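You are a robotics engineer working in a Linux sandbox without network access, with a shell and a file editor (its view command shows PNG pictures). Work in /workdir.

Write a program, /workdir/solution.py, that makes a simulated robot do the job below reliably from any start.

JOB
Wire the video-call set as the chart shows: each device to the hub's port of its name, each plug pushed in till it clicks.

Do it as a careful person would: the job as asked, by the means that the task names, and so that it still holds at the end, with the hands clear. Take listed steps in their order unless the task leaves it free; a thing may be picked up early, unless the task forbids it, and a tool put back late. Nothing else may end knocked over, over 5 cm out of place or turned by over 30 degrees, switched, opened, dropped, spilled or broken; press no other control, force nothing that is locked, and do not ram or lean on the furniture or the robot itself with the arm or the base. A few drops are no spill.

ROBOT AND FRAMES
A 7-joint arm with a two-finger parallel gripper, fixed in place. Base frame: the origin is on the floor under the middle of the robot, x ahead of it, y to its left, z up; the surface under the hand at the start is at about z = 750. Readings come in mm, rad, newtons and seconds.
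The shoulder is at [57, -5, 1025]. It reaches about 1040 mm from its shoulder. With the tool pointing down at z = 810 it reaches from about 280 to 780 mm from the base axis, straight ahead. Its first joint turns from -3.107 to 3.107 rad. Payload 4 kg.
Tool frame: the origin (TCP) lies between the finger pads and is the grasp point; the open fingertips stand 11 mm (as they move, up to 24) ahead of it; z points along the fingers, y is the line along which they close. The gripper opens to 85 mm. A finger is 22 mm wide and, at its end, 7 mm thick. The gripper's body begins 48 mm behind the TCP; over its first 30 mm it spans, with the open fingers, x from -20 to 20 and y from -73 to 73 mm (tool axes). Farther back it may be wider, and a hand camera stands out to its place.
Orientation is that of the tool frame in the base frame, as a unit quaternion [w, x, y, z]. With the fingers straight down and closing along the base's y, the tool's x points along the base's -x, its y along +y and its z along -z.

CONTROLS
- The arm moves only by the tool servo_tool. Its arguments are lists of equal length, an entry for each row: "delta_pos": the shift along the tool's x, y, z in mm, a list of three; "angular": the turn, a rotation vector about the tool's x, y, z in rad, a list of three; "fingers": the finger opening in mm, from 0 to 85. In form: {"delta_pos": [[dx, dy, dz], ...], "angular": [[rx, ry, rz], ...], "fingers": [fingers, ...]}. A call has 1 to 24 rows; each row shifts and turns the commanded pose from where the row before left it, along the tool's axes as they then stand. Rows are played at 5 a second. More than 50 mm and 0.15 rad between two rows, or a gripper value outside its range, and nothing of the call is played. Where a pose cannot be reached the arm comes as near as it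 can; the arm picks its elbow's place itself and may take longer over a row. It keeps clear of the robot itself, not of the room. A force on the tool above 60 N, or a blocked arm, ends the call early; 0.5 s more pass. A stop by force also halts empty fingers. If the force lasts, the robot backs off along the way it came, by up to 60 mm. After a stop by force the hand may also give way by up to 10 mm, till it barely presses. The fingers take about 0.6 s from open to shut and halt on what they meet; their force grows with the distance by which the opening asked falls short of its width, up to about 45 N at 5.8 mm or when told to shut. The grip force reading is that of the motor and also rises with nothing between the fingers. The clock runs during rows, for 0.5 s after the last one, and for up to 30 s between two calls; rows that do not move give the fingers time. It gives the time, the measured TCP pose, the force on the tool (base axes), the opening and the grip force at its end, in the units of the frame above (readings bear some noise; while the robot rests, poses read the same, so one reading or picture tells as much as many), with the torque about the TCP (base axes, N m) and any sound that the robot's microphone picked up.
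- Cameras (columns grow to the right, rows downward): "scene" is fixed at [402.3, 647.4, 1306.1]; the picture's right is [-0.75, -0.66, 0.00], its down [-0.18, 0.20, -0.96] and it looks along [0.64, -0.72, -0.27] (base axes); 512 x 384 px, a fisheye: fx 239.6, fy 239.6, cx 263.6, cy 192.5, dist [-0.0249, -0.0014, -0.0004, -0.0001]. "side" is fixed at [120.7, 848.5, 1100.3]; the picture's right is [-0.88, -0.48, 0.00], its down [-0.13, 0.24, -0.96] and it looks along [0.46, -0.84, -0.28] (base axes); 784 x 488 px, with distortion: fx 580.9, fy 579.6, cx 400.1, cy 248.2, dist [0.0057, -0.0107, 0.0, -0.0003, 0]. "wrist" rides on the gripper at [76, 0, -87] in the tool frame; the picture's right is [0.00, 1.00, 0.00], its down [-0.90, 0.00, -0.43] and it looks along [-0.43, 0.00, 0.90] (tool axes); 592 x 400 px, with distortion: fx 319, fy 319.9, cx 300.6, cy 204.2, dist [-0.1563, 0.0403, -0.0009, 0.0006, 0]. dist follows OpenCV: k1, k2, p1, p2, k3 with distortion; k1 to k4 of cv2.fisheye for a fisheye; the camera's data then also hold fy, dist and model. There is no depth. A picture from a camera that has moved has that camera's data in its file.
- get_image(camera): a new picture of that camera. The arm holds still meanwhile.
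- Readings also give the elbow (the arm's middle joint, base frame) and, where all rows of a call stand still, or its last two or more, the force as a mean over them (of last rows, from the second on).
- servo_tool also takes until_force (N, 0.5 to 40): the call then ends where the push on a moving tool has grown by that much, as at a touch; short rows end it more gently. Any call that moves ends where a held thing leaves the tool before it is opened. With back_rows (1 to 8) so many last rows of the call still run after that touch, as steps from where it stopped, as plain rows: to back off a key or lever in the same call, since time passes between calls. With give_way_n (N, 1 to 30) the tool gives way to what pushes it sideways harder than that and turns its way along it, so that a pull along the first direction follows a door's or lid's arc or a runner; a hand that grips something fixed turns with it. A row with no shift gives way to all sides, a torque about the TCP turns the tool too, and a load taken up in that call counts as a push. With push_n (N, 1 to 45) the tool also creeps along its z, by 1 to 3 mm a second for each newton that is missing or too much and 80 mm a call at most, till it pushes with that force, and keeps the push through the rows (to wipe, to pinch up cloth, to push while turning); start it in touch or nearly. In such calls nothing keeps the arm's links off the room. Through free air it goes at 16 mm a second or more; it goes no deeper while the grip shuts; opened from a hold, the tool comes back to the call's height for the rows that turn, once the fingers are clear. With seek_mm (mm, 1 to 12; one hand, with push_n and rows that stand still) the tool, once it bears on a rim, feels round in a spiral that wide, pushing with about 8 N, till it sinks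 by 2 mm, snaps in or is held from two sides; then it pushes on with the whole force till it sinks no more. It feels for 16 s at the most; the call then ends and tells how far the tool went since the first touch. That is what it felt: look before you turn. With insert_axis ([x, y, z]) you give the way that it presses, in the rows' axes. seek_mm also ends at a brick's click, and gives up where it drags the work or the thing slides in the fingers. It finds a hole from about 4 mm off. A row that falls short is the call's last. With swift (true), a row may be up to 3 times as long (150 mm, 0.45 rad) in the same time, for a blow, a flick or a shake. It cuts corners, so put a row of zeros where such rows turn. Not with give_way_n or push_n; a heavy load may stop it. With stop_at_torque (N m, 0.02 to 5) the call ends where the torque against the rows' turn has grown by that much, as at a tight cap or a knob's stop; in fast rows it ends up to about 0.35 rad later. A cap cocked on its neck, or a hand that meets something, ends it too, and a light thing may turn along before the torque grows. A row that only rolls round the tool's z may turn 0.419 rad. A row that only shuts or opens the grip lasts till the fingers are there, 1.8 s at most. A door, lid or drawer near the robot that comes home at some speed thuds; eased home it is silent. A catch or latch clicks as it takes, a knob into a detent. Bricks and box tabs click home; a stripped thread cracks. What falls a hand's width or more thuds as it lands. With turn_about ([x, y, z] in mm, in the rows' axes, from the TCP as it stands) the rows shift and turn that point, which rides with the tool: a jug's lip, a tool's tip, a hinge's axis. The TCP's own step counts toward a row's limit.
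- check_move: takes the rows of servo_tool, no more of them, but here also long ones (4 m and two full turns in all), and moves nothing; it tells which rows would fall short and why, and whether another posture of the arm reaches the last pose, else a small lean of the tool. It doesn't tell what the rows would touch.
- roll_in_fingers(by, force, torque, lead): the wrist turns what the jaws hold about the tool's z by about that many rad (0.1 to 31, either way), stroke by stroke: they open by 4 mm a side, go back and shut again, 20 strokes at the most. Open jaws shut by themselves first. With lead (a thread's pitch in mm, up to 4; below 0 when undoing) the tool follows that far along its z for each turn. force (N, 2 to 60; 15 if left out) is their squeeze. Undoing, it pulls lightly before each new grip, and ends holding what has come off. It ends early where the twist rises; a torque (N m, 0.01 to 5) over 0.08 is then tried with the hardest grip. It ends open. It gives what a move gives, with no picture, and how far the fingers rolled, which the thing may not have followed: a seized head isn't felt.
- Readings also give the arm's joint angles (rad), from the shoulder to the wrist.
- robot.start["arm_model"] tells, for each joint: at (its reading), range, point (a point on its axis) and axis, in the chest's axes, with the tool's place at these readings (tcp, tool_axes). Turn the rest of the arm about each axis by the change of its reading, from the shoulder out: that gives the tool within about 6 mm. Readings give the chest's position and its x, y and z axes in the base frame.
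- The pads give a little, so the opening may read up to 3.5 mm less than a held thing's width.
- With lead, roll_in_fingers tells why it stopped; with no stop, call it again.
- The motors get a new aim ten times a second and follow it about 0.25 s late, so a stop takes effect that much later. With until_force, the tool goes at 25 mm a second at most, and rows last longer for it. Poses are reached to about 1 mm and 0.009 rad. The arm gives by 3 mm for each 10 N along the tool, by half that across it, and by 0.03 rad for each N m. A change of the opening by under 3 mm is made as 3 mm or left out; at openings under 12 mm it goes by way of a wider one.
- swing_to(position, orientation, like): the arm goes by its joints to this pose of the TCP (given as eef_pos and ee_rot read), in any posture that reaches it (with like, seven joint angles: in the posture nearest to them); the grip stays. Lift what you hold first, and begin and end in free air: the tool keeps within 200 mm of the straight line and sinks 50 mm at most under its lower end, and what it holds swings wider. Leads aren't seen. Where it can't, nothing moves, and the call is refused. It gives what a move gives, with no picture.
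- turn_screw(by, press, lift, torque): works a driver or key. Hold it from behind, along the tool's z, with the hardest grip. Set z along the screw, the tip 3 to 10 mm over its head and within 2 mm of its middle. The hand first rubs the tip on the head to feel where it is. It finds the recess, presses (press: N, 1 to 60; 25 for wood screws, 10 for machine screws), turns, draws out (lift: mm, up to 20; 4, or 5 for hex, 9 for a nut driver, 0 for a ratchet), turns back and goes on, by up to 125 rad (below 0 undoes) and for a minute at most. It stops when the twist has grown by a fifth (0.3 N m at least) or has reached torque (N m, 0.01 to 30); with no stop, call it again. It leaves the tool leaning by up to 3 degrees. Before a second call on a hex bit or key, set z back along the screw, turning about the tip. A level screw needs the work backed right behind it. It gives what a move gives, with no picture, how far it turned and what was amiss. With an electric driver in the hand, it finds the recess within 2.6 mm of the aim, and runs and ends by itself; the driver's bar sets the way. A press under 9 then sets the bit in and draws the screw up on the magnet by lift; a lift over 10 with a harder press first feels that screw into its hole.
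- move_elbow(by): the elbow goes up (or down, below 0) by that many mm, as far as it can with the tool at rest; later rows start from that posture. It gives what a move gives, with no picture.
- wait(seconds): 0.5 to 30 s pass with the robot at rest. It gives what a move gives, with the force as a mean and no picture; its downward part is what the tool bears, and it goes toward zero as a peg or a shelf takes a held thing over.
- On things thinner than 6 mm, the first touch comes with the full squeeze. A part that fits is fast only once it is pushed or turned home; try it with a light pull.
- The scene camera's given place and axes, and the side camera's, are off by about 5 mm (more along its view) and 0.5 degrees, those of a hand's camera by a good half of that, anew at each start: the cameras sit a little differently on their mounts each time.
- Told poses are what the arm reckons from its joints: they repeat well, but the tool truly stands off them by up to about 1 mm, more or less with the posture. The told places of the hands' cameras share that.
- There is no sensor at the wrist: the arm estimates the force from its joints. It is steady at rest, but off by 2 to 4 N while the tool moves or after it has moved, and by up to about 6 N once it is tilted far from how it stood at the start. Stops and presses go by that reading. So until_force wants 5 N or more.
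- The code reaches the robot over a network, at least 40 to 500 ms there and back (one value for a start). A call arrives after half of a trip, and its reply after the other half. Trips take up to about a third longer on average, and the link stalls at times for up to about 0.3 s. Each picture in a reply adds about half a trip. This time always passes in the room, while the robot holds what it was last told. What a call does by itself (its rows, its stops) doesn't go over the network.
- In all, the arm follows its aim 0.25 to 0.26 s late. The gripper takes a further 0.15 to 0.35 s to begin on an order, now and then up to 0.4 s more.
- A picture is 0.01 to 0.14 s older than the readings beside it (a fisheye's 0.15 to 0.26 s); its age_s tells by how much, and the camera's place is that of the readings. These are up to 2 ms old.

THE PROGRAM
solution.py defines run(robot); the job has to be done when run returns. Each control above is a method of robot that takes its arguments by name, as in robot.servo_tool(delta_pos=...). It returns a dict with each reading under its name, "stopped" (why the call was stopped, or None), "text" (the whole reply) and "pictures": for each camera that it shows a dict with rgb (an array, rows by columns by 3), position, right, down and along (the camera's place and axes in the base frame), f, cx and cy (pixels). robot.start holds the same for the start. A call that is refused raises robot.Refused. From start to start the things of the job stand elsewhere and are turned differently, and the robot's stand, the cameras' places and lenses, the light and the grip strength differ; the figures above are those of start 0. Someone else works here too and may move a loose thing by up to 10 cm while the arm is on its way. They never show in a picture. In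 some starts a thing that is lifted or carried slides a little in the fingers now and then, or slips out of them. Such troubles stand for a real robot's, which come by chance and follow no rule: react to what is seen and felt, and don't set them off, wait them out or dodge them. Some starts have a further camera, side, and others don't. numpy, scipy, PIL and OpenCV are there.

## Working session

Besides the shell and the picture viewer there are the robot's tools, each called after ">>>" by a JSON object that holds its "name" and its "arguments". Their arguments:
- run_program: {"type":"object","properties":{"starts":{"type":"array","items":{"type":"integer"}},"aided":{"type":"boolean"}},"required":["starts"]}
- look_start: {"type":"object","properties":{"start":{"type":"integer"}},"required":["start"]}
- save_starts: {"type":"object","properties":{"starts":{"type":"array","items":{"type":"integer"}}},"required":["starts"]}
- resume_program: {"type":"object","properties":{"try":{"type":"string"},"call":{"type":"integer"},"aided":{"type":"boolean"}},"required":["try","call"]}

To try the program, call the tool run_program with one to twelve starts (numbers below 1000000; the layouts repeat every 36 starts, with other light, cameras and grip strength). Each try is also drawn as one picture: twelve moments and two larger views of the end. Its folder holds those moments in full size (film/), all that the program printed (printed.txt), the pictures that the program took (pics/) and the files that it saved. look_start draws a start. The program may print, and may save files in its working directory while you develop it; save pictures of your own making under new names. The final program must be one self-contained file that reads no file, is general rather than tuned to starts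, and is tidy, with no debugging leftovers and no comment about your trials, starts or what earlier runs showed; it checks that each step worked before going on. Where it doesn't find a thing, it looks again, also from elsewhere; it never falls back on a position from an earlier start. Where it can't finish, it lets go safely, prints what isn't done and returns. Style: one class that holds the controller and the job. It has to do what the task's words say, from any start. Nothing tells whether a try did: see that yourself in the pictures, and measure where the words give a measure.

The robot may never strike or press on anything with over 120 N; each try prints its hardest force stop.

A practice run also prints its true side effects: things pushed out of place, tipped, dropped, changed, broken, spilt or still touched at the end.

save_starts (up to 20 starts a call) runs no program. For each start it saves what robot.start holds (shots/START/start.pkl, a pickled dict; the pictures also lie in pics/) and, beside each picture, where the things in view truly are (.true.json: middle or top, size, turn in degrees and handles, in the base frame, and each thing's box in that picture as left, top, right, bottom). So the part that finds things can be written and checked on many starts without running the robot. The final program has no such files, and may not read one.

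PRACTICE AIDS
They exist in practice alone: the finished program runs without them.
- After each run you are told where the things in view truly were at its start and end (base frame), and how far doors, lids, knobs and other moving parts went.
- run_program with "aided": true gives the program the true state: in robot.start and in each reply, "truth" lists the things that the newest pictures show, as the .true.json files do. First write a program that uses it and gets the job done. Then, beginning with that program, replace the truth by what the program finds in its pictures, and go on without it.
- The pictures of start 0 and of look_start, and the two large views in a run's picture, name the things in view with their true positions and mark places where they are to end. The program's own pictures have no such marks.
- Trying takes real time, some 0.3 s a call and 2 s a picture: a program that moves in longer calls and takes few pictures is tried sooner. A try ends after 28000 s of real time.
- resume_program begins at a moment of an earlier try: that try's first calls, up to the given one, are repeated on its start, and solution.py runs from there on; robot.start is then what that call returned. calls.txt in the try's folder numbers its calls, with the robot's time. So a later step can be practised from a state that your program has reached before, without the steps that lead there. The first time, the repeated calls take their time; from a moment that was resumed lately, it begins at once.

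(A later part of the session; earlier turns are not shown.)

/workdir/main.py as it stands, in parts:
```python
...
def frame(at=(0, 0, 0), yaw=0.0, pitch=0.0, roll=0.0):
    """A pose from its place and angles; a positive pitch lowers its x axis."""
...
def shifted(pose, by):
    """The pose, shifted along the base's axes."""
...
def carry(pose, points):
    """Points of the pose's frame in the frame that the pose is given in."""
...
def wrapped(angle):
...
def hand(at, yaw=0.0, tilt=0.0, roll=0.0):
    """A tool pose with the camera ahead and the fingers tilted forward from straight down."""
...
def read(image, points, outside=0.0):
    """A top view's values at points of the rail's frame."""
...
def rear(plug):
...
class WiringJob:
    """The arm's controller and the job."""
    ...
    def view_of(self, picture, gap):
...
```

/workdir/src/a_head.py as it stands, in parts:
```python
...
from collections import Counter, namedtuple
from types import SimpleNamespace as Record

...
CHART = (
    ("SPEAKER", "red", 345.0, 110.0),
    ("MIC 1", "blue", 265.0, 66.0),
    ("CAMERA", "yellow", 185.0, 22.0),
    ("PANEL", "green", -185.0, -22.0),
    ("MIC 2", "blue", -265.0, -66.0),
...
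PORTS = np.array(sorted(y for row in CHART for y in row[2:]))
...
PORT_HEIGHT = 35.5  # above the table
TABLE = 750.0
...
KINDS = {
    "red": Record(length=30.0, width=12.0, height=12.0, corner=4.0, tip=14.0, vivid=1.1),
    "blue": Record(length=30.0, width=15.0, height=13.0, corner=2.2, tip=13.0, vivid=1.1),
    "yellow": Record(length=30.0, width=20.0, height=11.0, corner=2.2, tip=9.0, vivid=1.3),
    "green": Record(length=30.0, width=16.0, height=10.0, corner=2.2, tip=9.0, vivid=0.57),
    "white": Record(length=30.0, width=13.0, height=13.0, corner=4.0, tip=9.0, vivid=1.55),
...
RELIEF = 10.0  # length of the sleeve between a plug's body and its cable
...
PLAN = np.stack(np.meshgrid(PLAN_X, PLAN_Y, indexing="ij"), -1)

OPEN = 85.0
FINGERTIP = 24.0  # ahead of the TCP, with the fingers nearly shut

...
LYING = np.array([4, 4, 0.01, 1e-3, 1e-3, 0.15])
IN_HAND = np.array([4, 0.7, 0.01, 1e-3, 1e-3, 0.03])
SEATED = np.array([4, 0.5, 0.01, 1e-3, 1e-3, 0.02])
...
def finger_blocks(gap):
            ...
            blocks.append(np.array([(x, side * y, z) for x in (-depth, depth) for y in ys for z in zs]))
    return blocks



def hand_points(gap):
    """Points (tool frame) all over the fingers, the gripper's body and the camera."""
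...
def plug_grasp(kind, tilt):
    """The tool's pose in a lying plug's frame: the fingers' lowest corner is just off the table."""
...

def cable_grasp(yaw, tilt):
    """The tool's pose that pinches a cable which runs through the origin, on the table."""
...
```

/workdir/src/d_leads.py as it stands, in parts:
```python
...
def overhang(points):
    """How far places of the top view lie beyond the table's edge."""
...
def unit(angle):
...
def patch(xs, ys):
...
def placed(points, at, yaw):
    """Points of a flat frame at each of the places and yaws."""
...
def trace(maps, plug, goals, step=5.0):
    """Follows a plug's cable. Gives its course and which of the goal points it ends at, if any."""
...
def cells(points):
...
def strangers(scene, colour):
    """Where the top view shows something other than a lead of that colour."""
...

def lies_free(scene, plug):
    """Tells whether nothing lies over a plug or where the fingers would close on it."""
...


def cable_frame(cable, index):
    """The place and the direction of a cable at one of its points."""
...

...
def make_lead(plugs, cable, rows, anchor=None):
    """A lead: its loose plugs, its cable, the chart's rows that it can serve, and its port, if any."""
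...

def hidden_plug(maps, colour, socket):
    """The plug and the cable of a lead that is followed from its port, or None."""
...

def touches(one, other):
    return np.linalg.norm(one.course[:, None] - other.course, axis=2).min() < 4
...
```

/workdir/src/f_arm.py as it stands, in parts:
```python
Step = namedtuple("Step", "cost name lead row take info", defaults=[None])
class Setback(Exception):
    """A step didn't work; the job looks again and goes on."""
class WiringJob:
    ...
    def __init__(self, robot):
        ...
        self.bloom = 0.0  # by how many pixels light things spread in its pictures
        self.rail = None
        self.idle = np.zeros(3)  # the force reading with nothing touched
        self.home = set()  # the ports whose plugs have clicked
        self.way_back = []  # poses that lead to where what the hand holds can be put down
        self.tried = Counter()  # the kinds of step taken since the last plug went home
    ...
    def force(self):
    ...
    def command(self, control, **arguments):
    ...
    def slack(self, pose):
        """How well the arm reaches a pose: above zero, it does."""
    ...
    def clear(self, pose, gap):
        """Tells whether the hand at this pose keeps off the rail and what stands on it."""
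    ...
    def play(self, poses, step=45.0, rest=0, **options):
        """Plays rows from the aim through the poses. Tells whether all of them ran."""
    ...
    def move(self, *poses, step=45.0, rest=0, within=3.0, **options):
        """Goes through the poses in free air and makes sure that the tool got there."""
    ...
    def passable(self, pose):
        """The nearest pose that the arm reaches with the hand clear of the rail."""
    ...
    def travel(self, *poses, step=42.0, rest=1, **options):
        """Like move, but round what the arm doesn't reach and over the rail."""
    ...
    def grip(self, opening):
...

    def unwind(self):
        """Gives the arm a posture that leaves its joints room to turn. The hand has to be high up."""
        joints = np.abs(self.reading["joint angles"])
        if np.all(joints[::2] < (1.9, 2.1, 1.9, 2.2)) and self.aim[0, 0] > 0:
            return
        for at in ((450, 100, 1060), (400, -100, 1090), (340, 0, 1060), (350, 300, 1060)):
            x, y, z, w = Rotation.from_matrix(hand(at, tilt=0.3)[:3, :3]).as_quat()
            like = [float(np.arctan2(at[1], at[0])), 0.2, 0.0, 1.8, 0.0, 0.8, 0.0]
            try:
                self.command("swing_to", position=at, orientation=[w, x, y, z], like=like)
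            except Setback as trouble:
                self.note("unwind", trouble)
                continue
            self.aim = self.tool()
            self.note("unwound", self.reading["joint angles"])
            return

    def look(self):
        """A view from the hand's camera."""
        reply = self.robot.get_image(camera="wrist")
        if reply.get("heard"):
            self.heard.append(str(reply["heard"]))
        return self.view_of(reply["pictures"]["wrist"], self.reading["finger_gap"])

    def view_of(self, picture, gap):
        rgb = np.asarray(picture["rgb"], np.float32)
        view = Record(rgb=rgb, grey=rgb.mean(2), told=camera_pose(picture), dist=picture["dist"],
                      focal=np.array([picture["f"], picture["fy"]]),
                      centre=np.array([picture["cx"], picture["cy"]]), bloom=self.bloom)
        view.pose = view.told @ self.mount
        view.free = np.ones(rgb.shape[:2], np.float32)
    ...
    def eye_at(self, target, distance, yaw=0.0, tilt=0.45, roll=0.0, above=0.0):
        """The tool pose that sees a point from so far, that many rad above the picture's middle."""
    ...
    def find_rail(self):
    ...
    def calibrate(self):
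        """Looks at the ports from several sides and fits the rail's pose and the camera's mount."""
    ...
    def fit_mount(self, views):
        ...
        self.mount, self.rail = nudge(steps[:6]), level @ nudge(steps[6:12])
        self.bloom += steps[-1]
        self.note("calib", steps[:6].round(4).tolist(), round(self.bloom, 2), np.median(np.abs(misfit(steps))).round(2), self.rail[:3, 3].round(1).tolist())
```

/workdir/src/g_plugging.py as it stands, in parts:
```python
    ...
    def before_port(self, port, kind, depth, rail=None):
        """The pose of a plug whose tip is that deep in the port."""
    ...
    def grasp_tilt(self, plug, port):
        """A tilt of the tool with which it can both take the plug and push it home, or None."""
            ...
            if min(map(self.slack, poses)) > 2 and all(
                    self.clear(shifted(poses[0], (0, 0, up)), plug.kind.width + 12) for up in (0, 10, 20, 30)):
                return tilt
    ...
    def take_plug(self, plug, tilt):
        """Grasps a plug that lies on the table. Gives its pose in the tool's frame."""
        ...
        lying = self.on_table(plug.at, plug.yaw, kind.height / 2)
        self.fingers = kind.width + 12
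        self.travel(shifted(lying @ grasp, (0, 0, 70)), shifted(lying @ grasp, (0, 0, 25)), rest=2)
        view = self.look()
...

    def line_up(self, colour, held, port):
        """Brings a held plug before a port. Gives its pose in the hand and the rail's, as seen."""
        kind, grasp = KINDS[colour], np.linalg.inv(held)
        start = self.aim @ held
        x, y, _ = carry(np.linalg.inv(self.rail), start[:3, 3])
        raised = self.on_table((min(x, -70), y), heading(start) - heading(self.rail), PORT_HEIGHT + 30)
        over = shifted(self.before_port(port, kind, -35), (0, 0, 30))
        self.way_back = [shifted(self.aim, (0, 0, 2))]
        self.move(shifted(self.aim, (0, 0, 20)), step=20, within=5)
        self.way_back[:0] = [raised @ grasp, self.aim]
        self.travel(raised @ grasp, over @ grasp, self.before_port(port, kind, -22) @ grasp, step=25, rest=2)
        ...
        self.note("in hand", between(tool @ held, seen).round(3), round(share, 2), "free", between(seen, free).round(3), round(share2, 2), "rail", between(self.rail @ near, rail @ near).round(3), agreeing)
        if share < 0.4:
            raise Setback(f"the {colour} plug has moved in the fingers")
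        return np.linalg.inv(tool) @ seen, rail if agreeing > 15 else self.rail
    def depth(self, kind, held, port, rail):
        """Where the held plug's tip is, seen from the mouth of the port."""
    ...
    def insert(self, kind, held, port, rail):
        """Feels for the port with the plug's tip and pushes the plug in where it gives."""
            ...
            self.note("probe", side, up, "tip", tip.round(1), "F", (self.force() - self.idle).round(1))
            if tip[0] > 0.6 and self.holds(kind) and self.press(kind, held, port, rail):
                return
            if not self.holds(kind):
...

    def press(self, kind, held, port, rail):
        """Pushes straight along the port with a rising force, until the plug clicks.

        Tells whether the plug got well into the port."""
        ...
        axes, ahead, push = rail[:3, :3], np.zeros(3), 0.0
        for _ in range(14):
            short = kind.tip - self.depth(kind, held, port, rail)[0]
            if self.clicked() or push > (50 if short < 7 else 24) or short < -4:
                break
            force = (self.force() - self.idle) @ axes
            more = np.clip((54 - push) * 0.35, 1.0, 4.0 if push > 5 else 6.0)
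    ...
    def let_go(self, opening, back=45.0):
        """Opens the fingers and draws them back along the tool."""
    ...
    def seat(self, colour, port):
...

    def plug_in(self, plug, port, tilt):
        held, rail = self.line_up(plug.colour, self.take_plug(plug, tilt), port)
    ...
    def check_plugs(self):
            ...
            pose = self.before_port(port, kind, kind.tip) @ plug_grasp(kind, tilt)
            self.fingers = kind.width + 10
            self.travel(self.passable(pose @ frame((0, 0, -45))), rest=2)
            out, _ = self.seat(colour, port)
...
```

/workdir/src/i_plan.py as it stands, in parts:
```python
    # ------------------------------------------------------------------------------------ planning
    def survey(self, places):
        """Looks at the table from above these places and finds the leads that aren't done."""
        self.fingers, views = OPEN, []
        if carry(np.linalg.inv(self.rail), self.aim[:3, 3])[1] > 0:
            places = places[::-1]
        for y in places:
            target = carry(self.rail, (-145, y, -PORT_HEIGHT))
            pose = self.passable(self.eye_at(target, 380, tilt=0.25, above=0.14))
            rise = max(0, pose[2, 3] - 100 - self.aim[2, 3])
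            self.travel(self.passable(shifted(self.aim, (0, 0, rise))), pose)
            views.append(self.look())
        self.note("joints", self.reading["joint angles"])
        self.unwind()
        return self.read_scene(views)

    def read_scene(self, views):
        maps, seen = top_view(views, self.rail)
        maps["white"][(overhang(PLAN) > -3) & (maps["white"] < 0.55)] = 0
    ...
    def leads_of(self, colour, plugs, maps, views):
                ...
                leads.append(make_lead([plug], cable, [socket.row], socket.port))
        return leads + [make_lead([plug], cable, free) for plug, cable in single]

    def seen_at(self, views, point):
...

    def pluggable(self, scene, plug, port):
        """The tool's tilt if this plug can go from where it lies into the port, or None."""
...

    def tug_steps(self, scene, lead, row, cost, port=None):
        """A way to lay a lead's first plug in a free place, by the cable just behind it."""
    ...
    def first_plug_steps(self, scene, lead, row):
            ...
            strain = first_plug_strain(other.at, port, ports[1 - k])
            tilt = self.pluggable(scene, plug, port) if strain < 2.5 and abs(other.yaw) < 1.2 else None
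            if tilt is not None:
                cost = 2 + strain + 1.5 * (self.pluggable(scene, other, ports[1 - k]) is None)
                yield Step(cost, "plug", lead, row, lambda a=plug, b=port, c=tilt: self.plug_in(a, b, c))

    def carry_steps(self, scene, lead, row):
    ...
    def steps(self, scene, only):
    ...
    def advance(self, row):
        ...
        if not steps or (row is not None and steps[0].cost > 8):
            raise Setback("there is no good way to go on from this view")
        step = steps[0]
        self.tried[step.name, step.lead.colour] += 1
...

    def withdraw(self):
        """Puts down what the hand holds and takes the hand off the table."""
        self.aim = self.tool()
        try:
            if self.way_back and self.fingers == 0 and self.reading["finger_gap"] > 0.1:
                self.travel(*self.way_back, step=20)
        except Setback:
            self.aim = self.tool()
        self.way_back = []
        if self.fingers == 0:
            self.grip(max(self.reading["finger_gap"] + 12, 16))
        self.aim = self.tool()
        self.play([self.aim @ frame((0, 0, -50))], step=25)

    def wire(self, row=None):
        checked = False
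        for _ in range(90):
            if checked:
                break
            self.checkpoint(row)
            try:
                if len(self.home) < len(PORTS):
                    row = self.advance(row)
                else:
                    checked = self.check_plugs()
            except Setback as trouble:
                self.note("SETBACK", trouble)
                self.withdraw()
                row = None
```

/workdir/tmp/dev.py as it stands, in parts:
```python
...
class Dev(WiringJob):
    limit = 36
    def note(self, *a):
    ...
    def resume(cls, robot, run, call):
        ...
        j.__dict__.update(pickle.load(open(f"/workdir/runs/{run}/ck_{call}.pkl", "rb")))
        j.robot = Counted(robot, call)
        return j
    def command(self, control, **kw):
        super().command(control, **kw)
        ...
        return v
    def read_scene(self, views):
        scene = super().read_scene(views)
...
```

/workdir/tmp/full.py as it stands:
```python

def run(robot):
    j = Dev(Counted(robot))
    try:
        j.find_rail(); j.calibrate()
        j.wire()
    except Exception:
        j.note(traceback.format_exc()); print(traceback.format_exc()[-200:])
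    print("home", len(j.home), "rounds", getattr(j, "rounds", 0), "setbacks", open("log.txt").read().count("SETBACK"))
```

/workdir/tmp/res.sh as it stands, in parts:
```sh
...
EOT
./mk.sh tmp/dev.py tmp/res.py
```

```bash
cd /workdir && cp -r src tmp/src_023 && python3 - <<'EOF'
import re
def sub(f, old, new):
    s=open(f).read(); assert s.count(old)==1,(f,old[:50],s.count(old)); open(f,'w').write(s.replace(old,new))

# ---- posture
s=open('src/f_arm.py').read()
a=s.index('    def unwind(self):'); b=s.index('    def look(self):')
s=s[:a]+'''    def unwind(self):
        """Gives the arm a posture that leaves its joints room to turn. The hand has to be high up."""
        joints = np.array(self.reading["joint angles"])
        if np.all(np.abs(joints[::2]) < (1.7, 0.9, 1.5, 2.0)) and min(joints[1], joints[5], self.aim[0, 0]) > 0:
            return
        w, x, y, z = np.roll(Rotation.from_matrix(hand((0, 0, 0))[:3, :3]).as_quat(), 1)
        side = float(np.clip(self.aim[1, 3], -200, 300))
        for at in ((470, side, 1010), (450, 100, 1060), (400, -150, 1050), (350, 300, 1060)):
            turn = float(np.arctan2(at[1], at[0]))
            try:
                self.command("swing_to", position=at, orientation=[w, x, y, z],
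                             like=[turn, 0.4, 0.0, 1.5, 0.0, 1.2, -turn])
            except Setback as trouble:
                self.note("unwind", trouble)
                continue
            self.aim = self.tool()
            self.note("unwound", joints, self.reading["joint angles"])
            return

    def brace(self):
        """Lowers the elbow to the side, so that more than one wrist joint bears a level push."""
        for _ in range(5):
            tool = self.tool()
            forearm = carry(tool, (0, 0, -self.hand_length)) - self.reading["elbow"]
            hinge = np.cross(forearm, tool[:3, 2])
            if abs(hinge @ tool[:3, 1]) < 0.75 * np.linalg.norm(hinge):
                return
            self.command("move_elbow", by=-30)

'''+s[b:]
open('src/f_arm.py','w').write(s)

sub('src/a_head.py','''def cable_grasp(yaw, tilt):''','''def sleeve_grasp(kind, tilt):
    """The tool's pose in a plug's frame with the fingertips on its sleeve, against its body's rear."""
    tool = hand((0, 0, 0), tilt=tilt)
    return shifted(tool, (-kind.length / 2, 0, 1.0) - carry(tool, (11, 0, FINGERTIP)))


def cable_grasp(yaw, tilt):''')
sub('src/a_head.py','''    return blocks



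''','''    return blocks


''')
sub('src/a_head.py','IN_HAND = np.array([4, 0.7, 0.01, 1e-3, 1e-3, 0.03])','IN_HAND = np.array([4, 0.7, 0.01, 1e-3, 1e-3, 0.015])')

# ---- plugging
f='src/g_plugging.py'
sub(f,'''self.clear(shifted(poses[0], (0, 0, up)), plug.kind.width + 12)''','''self.clear(shifted(poses[0], (0, 0, up)), plug.kind.width + 10)''')
sub(f,'''        self.fingers = kind.width + 12
''','''        self.fingers = kind.width + 10
''')
sub(f,'''    def line_up(self, colour, held, port):
        """Brings a held plug before a port. Gives its pose in the hand and the rail's, as seen."""
        kind, grasp = KINDS[colour], np.linalg.inv(held)
        start = self.aim @ held
        x, y, _ = carry(np.linalg.inv(self.rail), start[:3, 3])
''','''    def line_up(self, colour, held, port, back):
        """Draws a held plug back by so much and brings it before a port.

        Gives its pose in the hand and the rail's pose, as seen."""
        kind, grasp = KINDS[colour], np.linalg.inv(held)
        self.way_back = [shifted(self.aim, (0, 0, 2))]
        start = self.aim @ held @ frame((-back, 0, 0))
        x, y, _ = carry(np.linalg.inv(self.rail), start[:3, 3])
''')
sub(f,'''        self.way_back = [shifted(self.aim, (0, 0, 2))]
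        self.move(shifted(self.aim, (0, 0, 20)), step=20, within=5)
''','''        self.travel(*(self.passable(shifted(start @ grasp, (0, 0, up))) for up in (8, 20)), step=15, rest=0, within=5)
''')
sub(f,'''        if share < 0.4:
            raise Setback(f"the {colour} plug has moved''','''        if share < (0.25 if colour == "white" else 0.4):
            raise Setback(f"the {colour} plug has moved''')
sub(f,'''self.press(kind, held, port, rail):
                return''','''self.press(kind, held, port, rail, 34):
                return''')
sub(f,'''    def press(self, kind, held, port, rail):
        """Pushes straight along the port with a rising force, until the plug clicks.
''','''    def press(self, kind, held, port, rail, most):
        """Pushes straight along the port with a force that rises to the most, until the plug clicks.
''')
sub(f,'''        for _ in range(14):
            short = kind.tip - self.depth(kind, held, port, rail)[0]
            if self.clicked() or push > (50 if short < 7 else 24) or short < -4:
                break
''','''        while ahead[0] < 42 and not self.clicked():
            short = kind.tip - self.depth(kind, held, port, rail)[0]
            if push > (most if short < 7 else 24) or short < -4:
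                break
''')
s=open(f).read()
a=s.index('    def plug_in(self'); 
s=s[:a]+'''    def plug_in(self, plug, port, tilt, back):
        held, rail = self.line_up(plug.colour, self.take_plug(plug, tilt), port, back)
        self.heard.clear()
        self.insert(plug.kind, held, port, rail)
        self.let_go(plug.kind.width + 10)
        self.make_fast(plug.colour, port, self.clicked())
        self.tried.clear()
        self.spent.clear()

    def face_port(self, kind, port):
        """Brings the open hand to where its camera sees the plug in a port from close by."""
        tilt = self.grasp_tilt(Record(at=(-100, port), yaw=0.0, kind=kind), port) or 0.6
        pose = self.before_port(port, kind, kind.tip) @ plug_grasp(kind, tilt)
        self.fingers = kind.width + 10
        self.travel(self.passable(pose @ frame((0, 0, -45))), rest=2)

    def push_home(self, kind, port, out, rail):
        """Pushes a plug that stands out of its port from behind, where the fingers cannot slide."""
        plug = self.before_port(port, kind, kind.tip - out, rail)
        grasp = max((sleeve_grasp(kind, tilt) for tilt in (0.9, 0.8, 0.7, 0.6, 0.5, 0.4)),
                    key=lambda grasp: min(15, *(self.slack(plug @ frame(by) @ grasp)
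                                                for by in ((35, 0, 0), (-12, 0, 35)))))
        self.fingers = 16.0
        self.move(plug @ frame((-12, 0, 35)) @ grasp, step=15, rest=1)
        self.brace()
        self.move(plug @ frame((-2.5, 0, 0)) @ grasp, step=15, rest=2, within=1.0)
        self.idle = self.force()
        self.grip(0)
        self.heard.clear()
        self.press(kind, np.linalg.inv(grasp), port, rail, 50)
        self.let_go(16.0, 35.0)
        self.face_port(kind, port)

    def make_fast(self, colour, port, clicked):
        """Makes sure that a plug in its port is home, with a harder push if need be."""
        for attempt in range(4):
            out, rail = self.seat(colour, port)
            if out is None and not clicked:
                self.home.discard(port)
                raise Setback(f"the {colour} plug isn't in its port")
            self.home.add(port)
            if out is None or out < (2.0 if clicked or attempt else -9):
                return
            if attempt < 3:
                self.push_home(KINDS[colour], port, out, rail)
                clicked = self.clicked()
        raise Setback(f"the {colour} plug doesn't click")

    def check_plugs(self):
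        """Looks at every plug again from close by and pushes home any that has come out a little."""
        ports = sorted((port, row[1]) for row in CHART for port in row[2:] if port not in self.checked)
        if carry(np.linalg.inv(self.rail), self.aim[:3, 3])[1] > 0:
            ports.reverse()
        for port, colour in ports:
            self.face_port(KINDS[colour], port)
            out, _ = self.seat(colour, port)
            if out is None or out > 2.0:
                self.make_fast(colour, port, False)
            self.checked.add(port)
'''
open(f,'w').write(s)
sub('src/f_arm.py','''        self.way_back = []  # poses''','''        self.checked = set()  # those of them that were still home at the end
        self.way_back = []  # poses''')
EOF
grep -h " seat " runs/017_start*/log.txt | awk '{print $4, $6, $7}' | sort -k1,1 -k2,2n | awk '{a[$1]=a[$1]" "$2"("$3")"} END{for(k in a) print k, a[k]}' | cut -c1-700
```

```text
red  -0.9(0.92) 0.2(0.92) 0.2(0.92) 0.2(0.92) 0.2(0.92) 0.3(0.92) 0.3(0.92) 0.3(0.92) 0.3(0.92) 0.3(0.92) 0.3(0.93) 0.4(0.92) 0.4(0.92) 0.4(0.92) 0.4(0.92) 0.4(0.92) 0.4(0.92) 0.4(0.92) 0.4(0.92) 0.4(0.92) 0.4(0.92) 0.4(0.92) 0.4(0.92) 0.4(0.92) 0.4(0.92) 0.5(0.92) 0.5(0.92) 0.6(0.92) 0.6(0.92) 0.9(0.92) 1.1(0.92) 1.1(0.92) 1.3(0.92) 1.3(0.92) 1.3(0.92) 1.3(0.93)
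yellow  0.2(0.77) 0.2(0.92) 0.2(0.92) 0.2(0.92) 0.2(0.92) 0.2(0.92) 0.2(0.92) 0.2(0.93) 0.2(0.93) 0.2(0.93) 0.3(0.92) 0.3(0.92) 0.3(0.92) 0.3(0.92) 0.3(0.93) 0.3(0.93) 0.3(0.93) 0.3(0.93) 0.4(0.92) 0.4(0.93) 0.4(0.93) 0.4(0.93) 0.4(0.93) 0.4(0.93) 0.4(0.93) 0.5(0.92) 0.5(0.92) 0.5(0.92) 0.5(0.93) 0.5(0.93) 0.5(0.93) 0.5(0.93) 0.6(0.93) 0.7(0.89) 0.8(0.92) 0.8(0.93) 0.8(0.93) 0.8(0.93) 1.0(0.92) 1.1(0.92)
white  -2.6(0.8) 0.0(0.8) 0.0(0.8) 0.1(0.77) 0.1(0.79) 0.1(0.81) 0.2(0.77) 0.2(0.78) 0.2(0.79) 0.2(0.8) 0.2(0.81) 0.2(0.81) 0.3(0.75) 0.3(0.77) 0.3(0.77) 0.3(0.77) 0.3(0.78) 0.3(0.78) 0.3(0.79) 0.3(0.8) 0.4(0.77) 0.4(0.77) 0.4(0.77) 0.4(0.79) 0.5(0.76) 0.5(0.77) 0.5(0.79) 0.6(0.79) 0.6(0.8) 0.7(0.77) 0.7(0.79) 0.7(0.79) 0.8(0.79) 0.9(0.78) 0.9(0.78) 1.0(0.79) 1.2(0.8) 1.2(0.8) 4.2(0.89) 4.3(0.92)
green  0.0(0.93) 0.1(0.93) 0.2(0.88) 0.2(0.91) 0.2(0.91) 0.2(0.92) 0.2(0.92) 0.2(0.93) 0.3(0.88) 0.3(0.91) 0.3(0.92) 0.3(0.92) 0.3(0.92) 0.3(0.93) 0.3(0.93) 0.3(0.93) 0.3(0.93) 0.4(0.91) 0.4(0.91) 0.4(0.91) 0.4(0.91) 0.4(0.92) 0.4(0.92) 0.4(0.93) 0.4(0.93) 0.4(0.93) 0.4(0.93) 0.4(0.93) 0.5(0.86) 0.5(0.91) 0.5(0.92) 0.5(0.92) 0.6(0.92) 0.6(0.92) 0.7(0.91) 0.7(0.92) 0.9(0.89) 0.9(0.91) 1.1(0.93) 1.1(0.93)
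blue  -2.3(0.82) -1.7(0.82) -1.6(0.82) -1.6(0.84) -0.2(0.82) -0.1(0.79) -0.1(0.8) -0.0(0.8) 0.0(0.8) 0.0(0.8) 0.1(0.78) 0.1(0.78) 0.1(0.79) 0.1(0.8) 0.1(0.8) 0.1(0.8) 0.1(0.8) 0.1(0.8) 0.1(0.8) 0.1(0.8) 0.1(0.91) 0.1(0.93) 0.2(0.78) 0.2(0.78) 0.2(0.79) 0.2(0.8) 0.2(0.8) 0.2(0.81) 0.2(0.85) 0.2(0.85) 0.2(0.89) 0.2(0.89) 0.2(0.91) 0.2(0.91) 0.2(0.93) 0.3(0.76) 0.3(0.8) 0.3(0.8) 0.3(0.8) 0.3(0.8) 0.3(0.81) 0.3(0.84) 0.3(0.84) 0.3(0.84) 0.3(0.85) 0.3(0.85) 0.3(0.85) 0.3(0.85) 0.3(0.87) 0.3(0.87) 0.3(0.87) 0.3(0.89) 0.3(0.91) 0.3(0.91) 0.3(0.93) 0.4(0.78) 0.4(0.78) 0.4(0.78) 0.4(0.8) 0.4(0.8) 0.4(0.82) 0.4(0.82) 0.4(0.83) 0.4(0.85) 0.4(0.87) 0.4(0.87) 0.4(0.89) 0.4(0.91) 0.4(0.91) 0.5(0.78) 0.5(0
```

```bash
cd /workdir && python3 - <<'EOF'
def sub(f, old, new):
    s=open(f).read(); assert s.count(old)==1,(f,old[:50],s.count(old)); open(f,'w').write(s.replace(old,new))
def repl(f, a, b, new):
    s=open(f).read(); i=s.index(a); k=s.index(b,i) if b else len(s); open(f,'w').write(s[:i]+new+s[k:])
f='src/d_leads.py'
repl(f,'def lies_free(','def cable_frame(','''def cells_over(image, plug, xs, ys):
    """How many cells of a patch of the plug's frame the image fills."""
    return int((read(image, placed(patch(xs, ys), plug.at, plug.yaw)) > 0.4).sum())


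def lies_free(scene, plug):
    """Tells whether nothing lies over a plug's body or where the fingers would close on it."""
    half, side = plug.kind.length / 2, plug.kind.width / 2
    others = strangers(scene, plug.colour)
    anything = np.maximum(others, scene.maps[plug.colour])
    bodies = cv2.morphologyEx(anything, cv2.MORPH_OPEN, np.ones((7, 7)))
    hits = cells_over(others, plug, np.arange(-half - 5, half - 3), np.arange(-side - 3, side + 4))
    for way in (-1, 1):
        hits += cells_over(anything, plug, np.arange(-half - 3, 4), way * np.arange(side + 4, side + 13))
        hits += cells_over(bodies, plug, np.arange(-half - 8, 9), way * np.arange(side + 6, side + 18))
    return plug.score > 0 and hits < 8


def tip_is_free(scene, plug):
    """Tells whether a plug can be lifted straight up without raising another lead."""
    half, side = plug.kind.length / 2, plug.kind.width / 2
    others = np.max([scene.fixed] + [image for colour, image in scene.maps.items()
                                     if colour not in (plug.colour, "white")], 0)
    front = np.arange(half - 3, half + plug.kind.tip + 3)
    return (cells_over(others, plug, front, np.arange(-side - 3, side + 4))
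            + cells_over(scene.maps["white"], plug, front, [-side - 4, -side - 3, side + 3, side + 4])) < 4


''')
repl(f,'def hidden_plug(','def touches(','''def follow(maps, colour, at, yaw):
    """The course of a cable from one of its points on."""
    kind = KINDS[colour]
    start = at - unit(yaw) * (kind.length / 2 + RELIEF)
    return trace(maps, Record(colour=colour, kind=kind, at=start, yaw=yaw + np.pi), [])[0]


def end_plug(colour, path):
    """The plug that has to lie where a cable's course begins, though its outline doesn't show."""
    at, along = cable_frame(path, 3)
    return Record(colour=colour, kind=KINDS[colour], at=at, yaw=float(wrapped(along + np.pi)), score=0.0)


def hidden_plug(maps, colour, socket):
    """The plug and the cable of a lead that is followed from its port, or None."""
    path = follow(maps, colour, socket, np.pi)[::-1]
    return (end_plug(colour, path), path[8:]) if len(path) >= 30 else None


def hidden_lead(maps, colour, known):
    """The plugs and the cable of a lead of which only the cable shows, apart from known courses."""
    rest = maps[colour] * (overhang(PLAN) < -6)
    for course in known:
        cv2.polylines(rest, [cells(course)], False, 0.0, 25)
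    rest = cv2.GaussianBlur(rest, (0, 0), 1.5)
    at = PLAN[np.unravel_index(np.argmax(cv2.blur(rest, (25, 25)) * np.minimum(rest, 0.3)), rest.shape)]
    yaws = np.arange(0, np.pi, 0.1)
    yaw = yaws[np.argmax(read(rest, placed(patch(np.arange(-12.0, 13), [0]), at, yaws)).sum(1))]
    path = np.concatenate([follow(maps, colour, at, yaw)[:0:-1], follow(maps, colour, at, yaw + np.pi)])
    if not 45 < len(path) < 95 or np.mean(read(rest, path) > 0.15) < 0.6:
        return None
    return [end_plug(colour, path), end_plug(colour, path[::-1])], path[8:-8]


''')
f='src/i_plan.py'
repl(f,'    def survey(','    def read_scene(','''    def survey(self, places):
        """Looks at the table from above these places and finds the leads that aren't done."""
        self.fingers, views = OPEN, []
        if carry(np.linalg.inv(self.rail), self.aim[:3, 3])[1] > 0:
            places = places[::-1]
        aside, tilt = VIEWPOINTS[self.blind % len(VIEWPOINTS)]
        for y in places:
            target = carry(self.rail, (-145, y + aside, -PORT_HEIGHT))
            pose = self.passable(self.eye_at(target, 380, tilt=tilt, above=0.14))
            rise = max(0, pose[2, 3] - 100 - self.aim[2, 3])
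            self.travel(self.passable(shifted(self.aim, (0, 0, rise))), pose)
            views.append(self.look())
        self.note("joints", self.reading["joint angles"])
        self.unwind()
        return self.read_scene(views)

''')
sub(f,'''        return leads + [make_lead([plug], cable, free) for plug, cable in single]
''','''        leads += [make_lead([plug], cable, free) for plug, cable in single]
        if len(views) > 1 and sum(lead.anchor is None for lead in leads) < len(free):
            wired = [follow(maps, colour, self.seen_at(views, (-40, port, 0)), np.pi)
                     for row in rows for port in row[2:] if self.home.issuperset(row[2:])]
            found = hidden_lead(maps, colour, wired + [lead.course for lead in leads])
            leads += [make_lead(*found, free)] if found else []
        return leads
''')
repl(f,'    def pluggable(','    def tug_steps(','''    def pluggable(self, scene, plug, port, turn=1.6):
        """The act that takes this plug from where it lies into the port, or None."""
        if abs(plug.yaw) > turn or overhang(plug.at) > -15 or not lies_free(scene, plug):
            return None
        tilt, back = self.grasp_tilt(plug, port), 0 if tip_is_free(scene, plug) else 25
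        return None if tilt is None else lambda: self.plug_in(plug, port, tilt, back)

    def second_plug_steps(self, scene, lead):
        """Ways to go on with a lead that has one end home."""
        row, (plug,) = lead.rows[0], lead.plugs
        port = sum(row[2:]) - lead.anchor
        act = self.pluggable(scene, plug, port, 2.0)
        if act is not None:
            yield Step(0.0, "plug", lead, row, act)
        yield from self.tug_steps(scene, lead, row, 1.0, port)

''')
sub(f,'''            tilt = self.pluggable(scene, plug, port) if strain < 2.5 and abs(other.yaw) < 1.2 else None
            if tilt is not None:
                cost = 2 + strain + 1.5 * (self.pluggable(scene, other, ports[1 - k]) is None)
                yield Step(cost, "plug", lead, row, lambda a=plug, b=port, c=tilt: self.plug_in(a, b, c))
''','''            act = self.pluggable(scene, plug, port) if strain < 2.5 and abs(other.yaw) < 1.2 else None
            if act is not None:
                hindered = self.pluggable(scene, other, ports[1 - k]) is None
                yield Step(2 + strain + 1.5 * hindered + 0.7 * (not tip_is_free(scene, plug)),
                           "plug", lead, row, act)
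''')
sub(f,'''            raise Setback("there is no good way to go on from this view")
''','''            self.blind += row is None
            raise Setback("there is no good way to go on from this view")
''')
repl(f,'    def withdraw(',None,'''    def withdraw(self):
        """Puts down what the hand holds and takes the hand up from the table."""
        self.aim = self.tool()
        with suppress(Setback):
            if self.way_back and self.fingers == 0 and self.reading["finger_gap"] > 0.1:
                self.travel(*self.way_back, step=20)
        self.aim, self.way_back = self.tool(), []
        with suppress(Setback):
            if self.fingers == 0:
                self.grip(min(max(self.reading["finger_gap"] + 10, 16), OPEN))
            self.aim = self.tool()
            self.play([self.aim @ frame((0, 0, -40))], step=25)
            self.play([shifted(self.aim, (0, 0, max(0, TABLE + 200 - self.aim[2, 3])))])
        self.aim = self.tool()
        self.unwind()

    def wire(self, row=None):
        """Does the job, step by step, and prints what is left undone."""
        for _ in range(ROUNDS):
            self.checkpoint(row)
            try:
                if not self.calibrated:
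                    self.find_rail()
                    self.calibrate()
                elif len(self.home) < len(PORTS):
                    row = self.advance(row)
                else:
                    self.check_plugs()
                    break
            except Setback as trouble:
                self.note("SETBACK", trouble)
                self.withdraw()
                row = None
        self.withdraw()
        left = [name for name, _, *ports in CHART if not self.checked.issuperset(ports)]
        print(f"Not done or not checked: {', '.join(left)}." if left else "All six leads are wired.")
''')
f='src/a_head.py'
sub(f,'from types import','from contextlib import suppress\nfrom types import')
sub(f,'''OPEN = 85.0
''','''# The looks at the table, in turn as long as they show no way on: how far aside, and how tilted.
VIEWPOINTS = ((0, 0.25), (55, 0.1), (-55, 0.45), (25, 0.5), (-25, 0.0))
ROUNDS = 80  # of looking and acting, at the most

OPEN = 85.0
''')
f='src/f_arm.py'
sub(f,'''        self.rail = None
''','''        self.rail = None
        self.calibrated = False
        self.blind = 0  # how many surveys showed no way on
''')
sub(f,'''        self.bloom += steps[-1]
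''','''        self.bloom += steps[-1]
        self.calibrated = True
''')
open('tmp/full.py','w').write('''
def run(robot):
    j = Dev(Counted(robot))
    try:
        j.wire()
    except Exception:
        j.note(traceback.format_exc()); print(traceback.format_exc()[-200:])
    print("home", len(j.home), "rounds", getattr(j, "rounds", 0), "setbacks", open("log.txt").read().count("SETBACK"))
''')
sub('tmp/dev.py','limit = 36','limit = 44')
sub('tmp/dev.py','''        j.robot = Counted(robot, call)
''','''        j.robot = Counted(robot, call)
        for k, v in dict(calibrated=True, blind=0, checked=set()).items(): j.__dict__.setdefault(k, v)
''')
EOF
./mk.sh tmp/dev.py tmp/full.py; grep -E "scene|checkpoint" runs/017_start6/log.txt | cut -c1-260 | tail -22
```

```text
[395 #201] scene [('white', [([-82.0, -276.0], 0.4, 1.2)], 68, ['POWER'], -345.0)]
[413 #210] checkpoint [-345.0, -265.0, -185.0, -66.0, -22.0, 66.0, 265.0]
[416 #212] scene [('white', [([-208.0, -233.0], 1.6, 1.3)], 67, ['POWER'], -345.0)]
[436 #221] checkpoint [-345.0, -265.0, -185.0, -66.0, -22.0, 66.0, 265.0]
[439 #223] scene [('white', [([-218.0, -238.0], 1.6, 1.3)], 67, ['POWER'], -345.0)]
[458 #232] checkpoint [-345.0, -265.0, -185.0, -66.0, -22.0, 66.0, 265.0]
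[461 #234] scene [('white', [([-196.0, -214.0], 1.4, 1.3)], 68, ['POWER'], -345.0)]
[492 #251] checkpoint [-345.0, -265.0, -185.0, -110.0, -66.0, -22.0, 66.0, 265.0]
[516 #260] scene [('red', [([-71.0, -4.0], 0.2, 1.0), ([-60.0, -59.0], 0.2, 0.6)], 67, ['SPEAKER'], None), ('yellow', [([-54.0, 360.0], -0.3, 1.2), ([-72.0, 306.0], -0.3, 1.2)], 67, ['CAMERA'], None)]
[544 #270] checkpoint [-345.0, -265.0, -185.0, -110.0, -66.0, -22.0, 66.0, 265.0]
[548 #272] scene [('red', [([-71.0, -5.0], 0.2, 1.1), ([-62.0, -61.0], 0.1, 1.0)], 67, ['SPEAKER'], None), ('yellow', [([-59.0, 190.0], 0.0, 1.2), ([-59.0, 118.0], 0.0, 1.1)], 67, ['CAMERA'], None)]
[578 #290] checkpoint [-345.0, -265.0, -185.0, -110.0, -66.0, -22.0, 66.0, 185.0, 265.0]
[581 #292] scene [('red', [([-72.0, -6.0], 0.2, 1.1), ([-61.0, -61.0], 0.1, 1.1)], 67, ['SPEAKER'], None), ('yellow', [([-56.0, 117.0], -0.1, 1.2)], 68, ['CAMERA'], 185.0)]
[610 #309] checkpoint [-345.0, -265.0, -185.0, -110.0, -66.0, -22.0, 22.0, 66.0, 185.0, 265.0]
[624 #317] scene [('red', [([-72.0, -5.0], 0.2, 1.0), ([-61.0, -59.0], 0.2, 0.7)], 67, ['SPEAKER'], None)]
[653 #327] checkpoint [-345.0, -265.0, -185.0, -110.0, -66.0, -22.0, 22.0, 66.0, 185.0, 265.0]
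[657 #329] scene [('red', [([-93.0, 348.0], 0.0, 1.2), ([-95.0, 285.0], 0.0, 1.2)], 67, ['SPEAKER'], None)]
[691 #349] checkpoint [-345.0, -265.0, -185.0, -110.0, -66.0, -22.0, 22.0, 66.0, 185.0, 265.0, 345.0]
[694 #351] scene [('red', [([-80.0, 280.0], -0.4, 1.1)], 68, ['SPEAKER'], 345.0)]
[713 #360] checkpoint [-345.0, -265.0, -185.0, -110.0, -66.0, -22.0, 22.0, 66.0, 185.0, 265.0, 345.0]
[715 #362] scene [('red', [([-198.0, 241.0], -1.5, 1.2)], 67, ['SPEAKER'], 345.0)]
[743 #377] checkpoint [-345.0, -265.0, -185.0, -110.0, -66.0, -22.0, 22.0, 66.0, 110.0, 185.0, 265.0, 345.0]
```

```bash
cd /workdir && cat >> tmp/off.py <<'EOF'

def scene_at(run,call):
    """job and views of the survey whose scene was logged at this call"""
    j=ck(run,call-1)
    for k,v in dict(calibrated=True,blind=0,checked=set()).items(): j.__dict__.setdefault(k,v)
    cs=sorted(int(re.search(r'ck_(\d+)',f).group(1)) for f in glob.glob(f'/workdir/runs/{run}/ck_*.pkl'))
    c0=max(k for k in cs if k<=call-1)
    calls=[int(l.split()[0]) for l in open(f'/workdir/runs/{run}/calls.txt') if 'get_image' in l]
    views=[j.view_of(pic(callpic(run,c)),85) for c in calls if c0<c<=call]
    return j,views
def scene_calls(run):
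    return [int(re.search(r'#(\d+)',l).group(1)) for l in open(f'/workdir/runs/{run}/log.txt') if '] scene' in l]
def draw(scene):
    im = np.clip(sum(scene.maps[c][::-1,::-1,None]*np.array(COL[c])*0.9 for c in scene.maps)+scene.fixed[::-1,::-1,None]*60,0,255).astype(np.uint8).copy()
    for l in scene.leads:
        cv2.polylines(im,[px(l.cable)],False,(255,0,255),1)
        for p in l.plugs:
            cv2.arrowedLine(im,tuple(px(p.at)),tuple(px(p.at+30*unit(p.yaw))),((255,0,255) if tip_is_free(scene,p) else (255,255,0)) if lies_free(scene,p) else (0,0,0),2)
    return im[:390,130:1130]
EOF
cat > tmp/t2.py <<'EOF'
from off import *
WiringJob.note=lambda self,*a: None
ims=[]
r='017_start6'
print(scene_calls(r))
for c in scene_calls(r):
    j,vs=scene_at(r,c)
    if len(vs)<4: continue
    s=j.read_scene(vs); print(c,[(l.colour,[round(p.score,1) for p in l.plugs],len(l.cable)) for l in s.leads])
    cv2.imwrite(f'tmp/s_{c}.png',draw(s)); ims.append(f'tmp/s_{c}.png')
mont(ims[:6],2,'tmp/a.png',0.8,list(range(6)))
EOF
cd tmp && sed -i "s#'tmp/#'/workdir/tmp/#g" t2.py && python3 t2.py
```

```text
[27, 46, 71, 89, 115, 127, 146, 171, 183, 201, 212, 223, 234, 260, 272, 292, 317, 329, 351, 362]
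27 [('red', [1.1, 1.1], 67), ('blue', [1.3, 1.2], 67), ('blue', [1.2, 1.2], 68), ('yellow', [1.2, 1.2], 67), ('green', [1.2, 1.2], 67), ('white', [1.3, 1.2], 68)]
71 [('red', [1.1], 75), ('blue', [1.2, 1.2], 67), ('yellow', [1.2, 1.2], 67), ('green', [1.2, 1.2], 67), ('white', [1.3, 1.2], 68)]
115 [('red', [1.1, 0.7], 67), ('yellow', [1.2, 1.1], 67), ('green', [1.2, 1.2], 67), ('white', [1.2, 0.7], 68)]
171 [('red', [1.0, 0.7], 67), ('yellow', [1.2, 1.2], 67), ('white', [1.2, 0.7], 68)]
260 [('red', [1.0, 0.6], 67), ('yellow', [1.2, 1.2], 67)]
317 [('red', [1.0, 0.7], 67)]
```

```bash
cd /workdir/tmp && cat > t2.py <<'EOF'
from off import *
WiringJob.note=lambda self,*a: None
ims=[];lab=[]
for s0 in range(12):
  r=f'017_start{s0}'
  for c in scene_calls(r):
    j,vs=scene_at(r,c)
    if len(vs)<4: continue
    s=j.read_scene(vs)
    need=sum(not j.home.issuperset(row[2:]) for row in CHART)
    if len(s.leads)!=need or any(p.score==0 for l in s.leads for p in l.plugs) or any(len(l.plugs)==1 and l.anchor is None for l in s.leads):
        print(r,c,need,[(l.colour,[round(p.score,1) for p in l.plugs],len(l.cable)) for l in s.leads],flush=True)
        cv2.imwrite(f'/workdir/tmp/s_{s0}_{c}.png',draw(s)); ims.append(f'/workdir/tmp/s_{s0}_{c}.png');lab.append(f'{s0}_{c}')
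mont(ims[:12],3,'/workdir/tmp/a.png',0.62,lab)
EOF
time python3 t2.py
```

```text
017_start6 71 5 [('red', [1.1], 75), ('blue', [1.2, 1.2], 67), ('yellow', [1.2, 1.2], 67), ('green', [1.2, 1.2], 67), ('white', [1.3, 1.2], 68)]
real	1m19.324s
user	1m11.782s
sys	0m4.260s
```

```bash
cd /workdir/tmp && cat > t2.py <<'EOF'
from off import *
WiringJob.note=lambda self,*a: None
ims=[];lab=[]
for r,c in (('017_start6',71),('017_start6',171),('017_start3',None),('017_start9',None)):
    c=c or scene_calls(r)[0]
    j,vs=scene_at(r,c)
    s=j.read_scene(vs)
    new=[]
    for l in s.leads:
        wired=[follow(s.maps,l.colour,j.seen_at(vs,(-40,p,0)),np.pi) for row in CHART if row[1]==l.colour for p in row[2:] if j.home.issuperset(row[2:])]
        f=hidden_lead(s.maps,l.colour,wired+[o.course for o in s.leads if o is not l and o.colour==l.colour])
        print(r,l.colour,f and (len(f[1]),[np.round(min(np.linalg.norm(p.at-q.at) for q in l.plugs)) for p in f[0]]))
        if f: new.append(make_lead(*f,[]))
    s.leads=new
    cv2.imwrite(f'/workdir/tmp/s_{r}_{c}.png',draw(s)); ims.append(f'/workdir/tmp/s_{r}_{c}.png');lab.append(f'{c}')
mont(ims,2,'/workdir/tmp/a.png',0.8,lab)
EOF
python3 t2.py
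```

```text
017_start6 red (64, [np.float64(1.0), np.float64(56.0)])
017_start6 blue (66, [np.float64(10.0), np.float64(17.0)])
017_start6 yellow (64, [np.float64(0.0), np.float64(16.0)])
017_start6 green (64, [np.float64(2.0), np.float64(13.0)])
017_start6 white (65, [np.float64(5.0), np.float64(20.0)])
017_start6 red (64, [np.float64(1.0), np.float64(17.0)])
017_start6 yellow (64, [np.float64(0.0), np.float64(15.0)])
017_start6 white (65, [np.float64(5.0), np.float64(18.0)])
017_start3 red (64, [np.float64(12.0), np.float64(1.0)])
017_start3 blue (66, [np.float64(10.0), np.float64(18.0)])
017_start3 blue (66, [np.float64(10.0), np.float64(18.0)])
017_start3 yellow (64, [np.float64(1.0), np.float64(16.0)])
017_start3 green (64, [np.float64(15.0), np.float64(1.0)])
017_start3 white (66, [np.float64(17.0), np.float64(10.0)])
017_start9 red (64, [np.float64(0.0), np.float64(17.0)])
017_start9 blue (66, [np.float64(10.0), np.float64(15.0)])
017_start9 blue None
017_start9 yellow (64, [np.float64(18.0), np.float64(0.0)])
017_start9 green None
017_start9 white (65, [np.float64(14.0), np.float64(5.0)])
```

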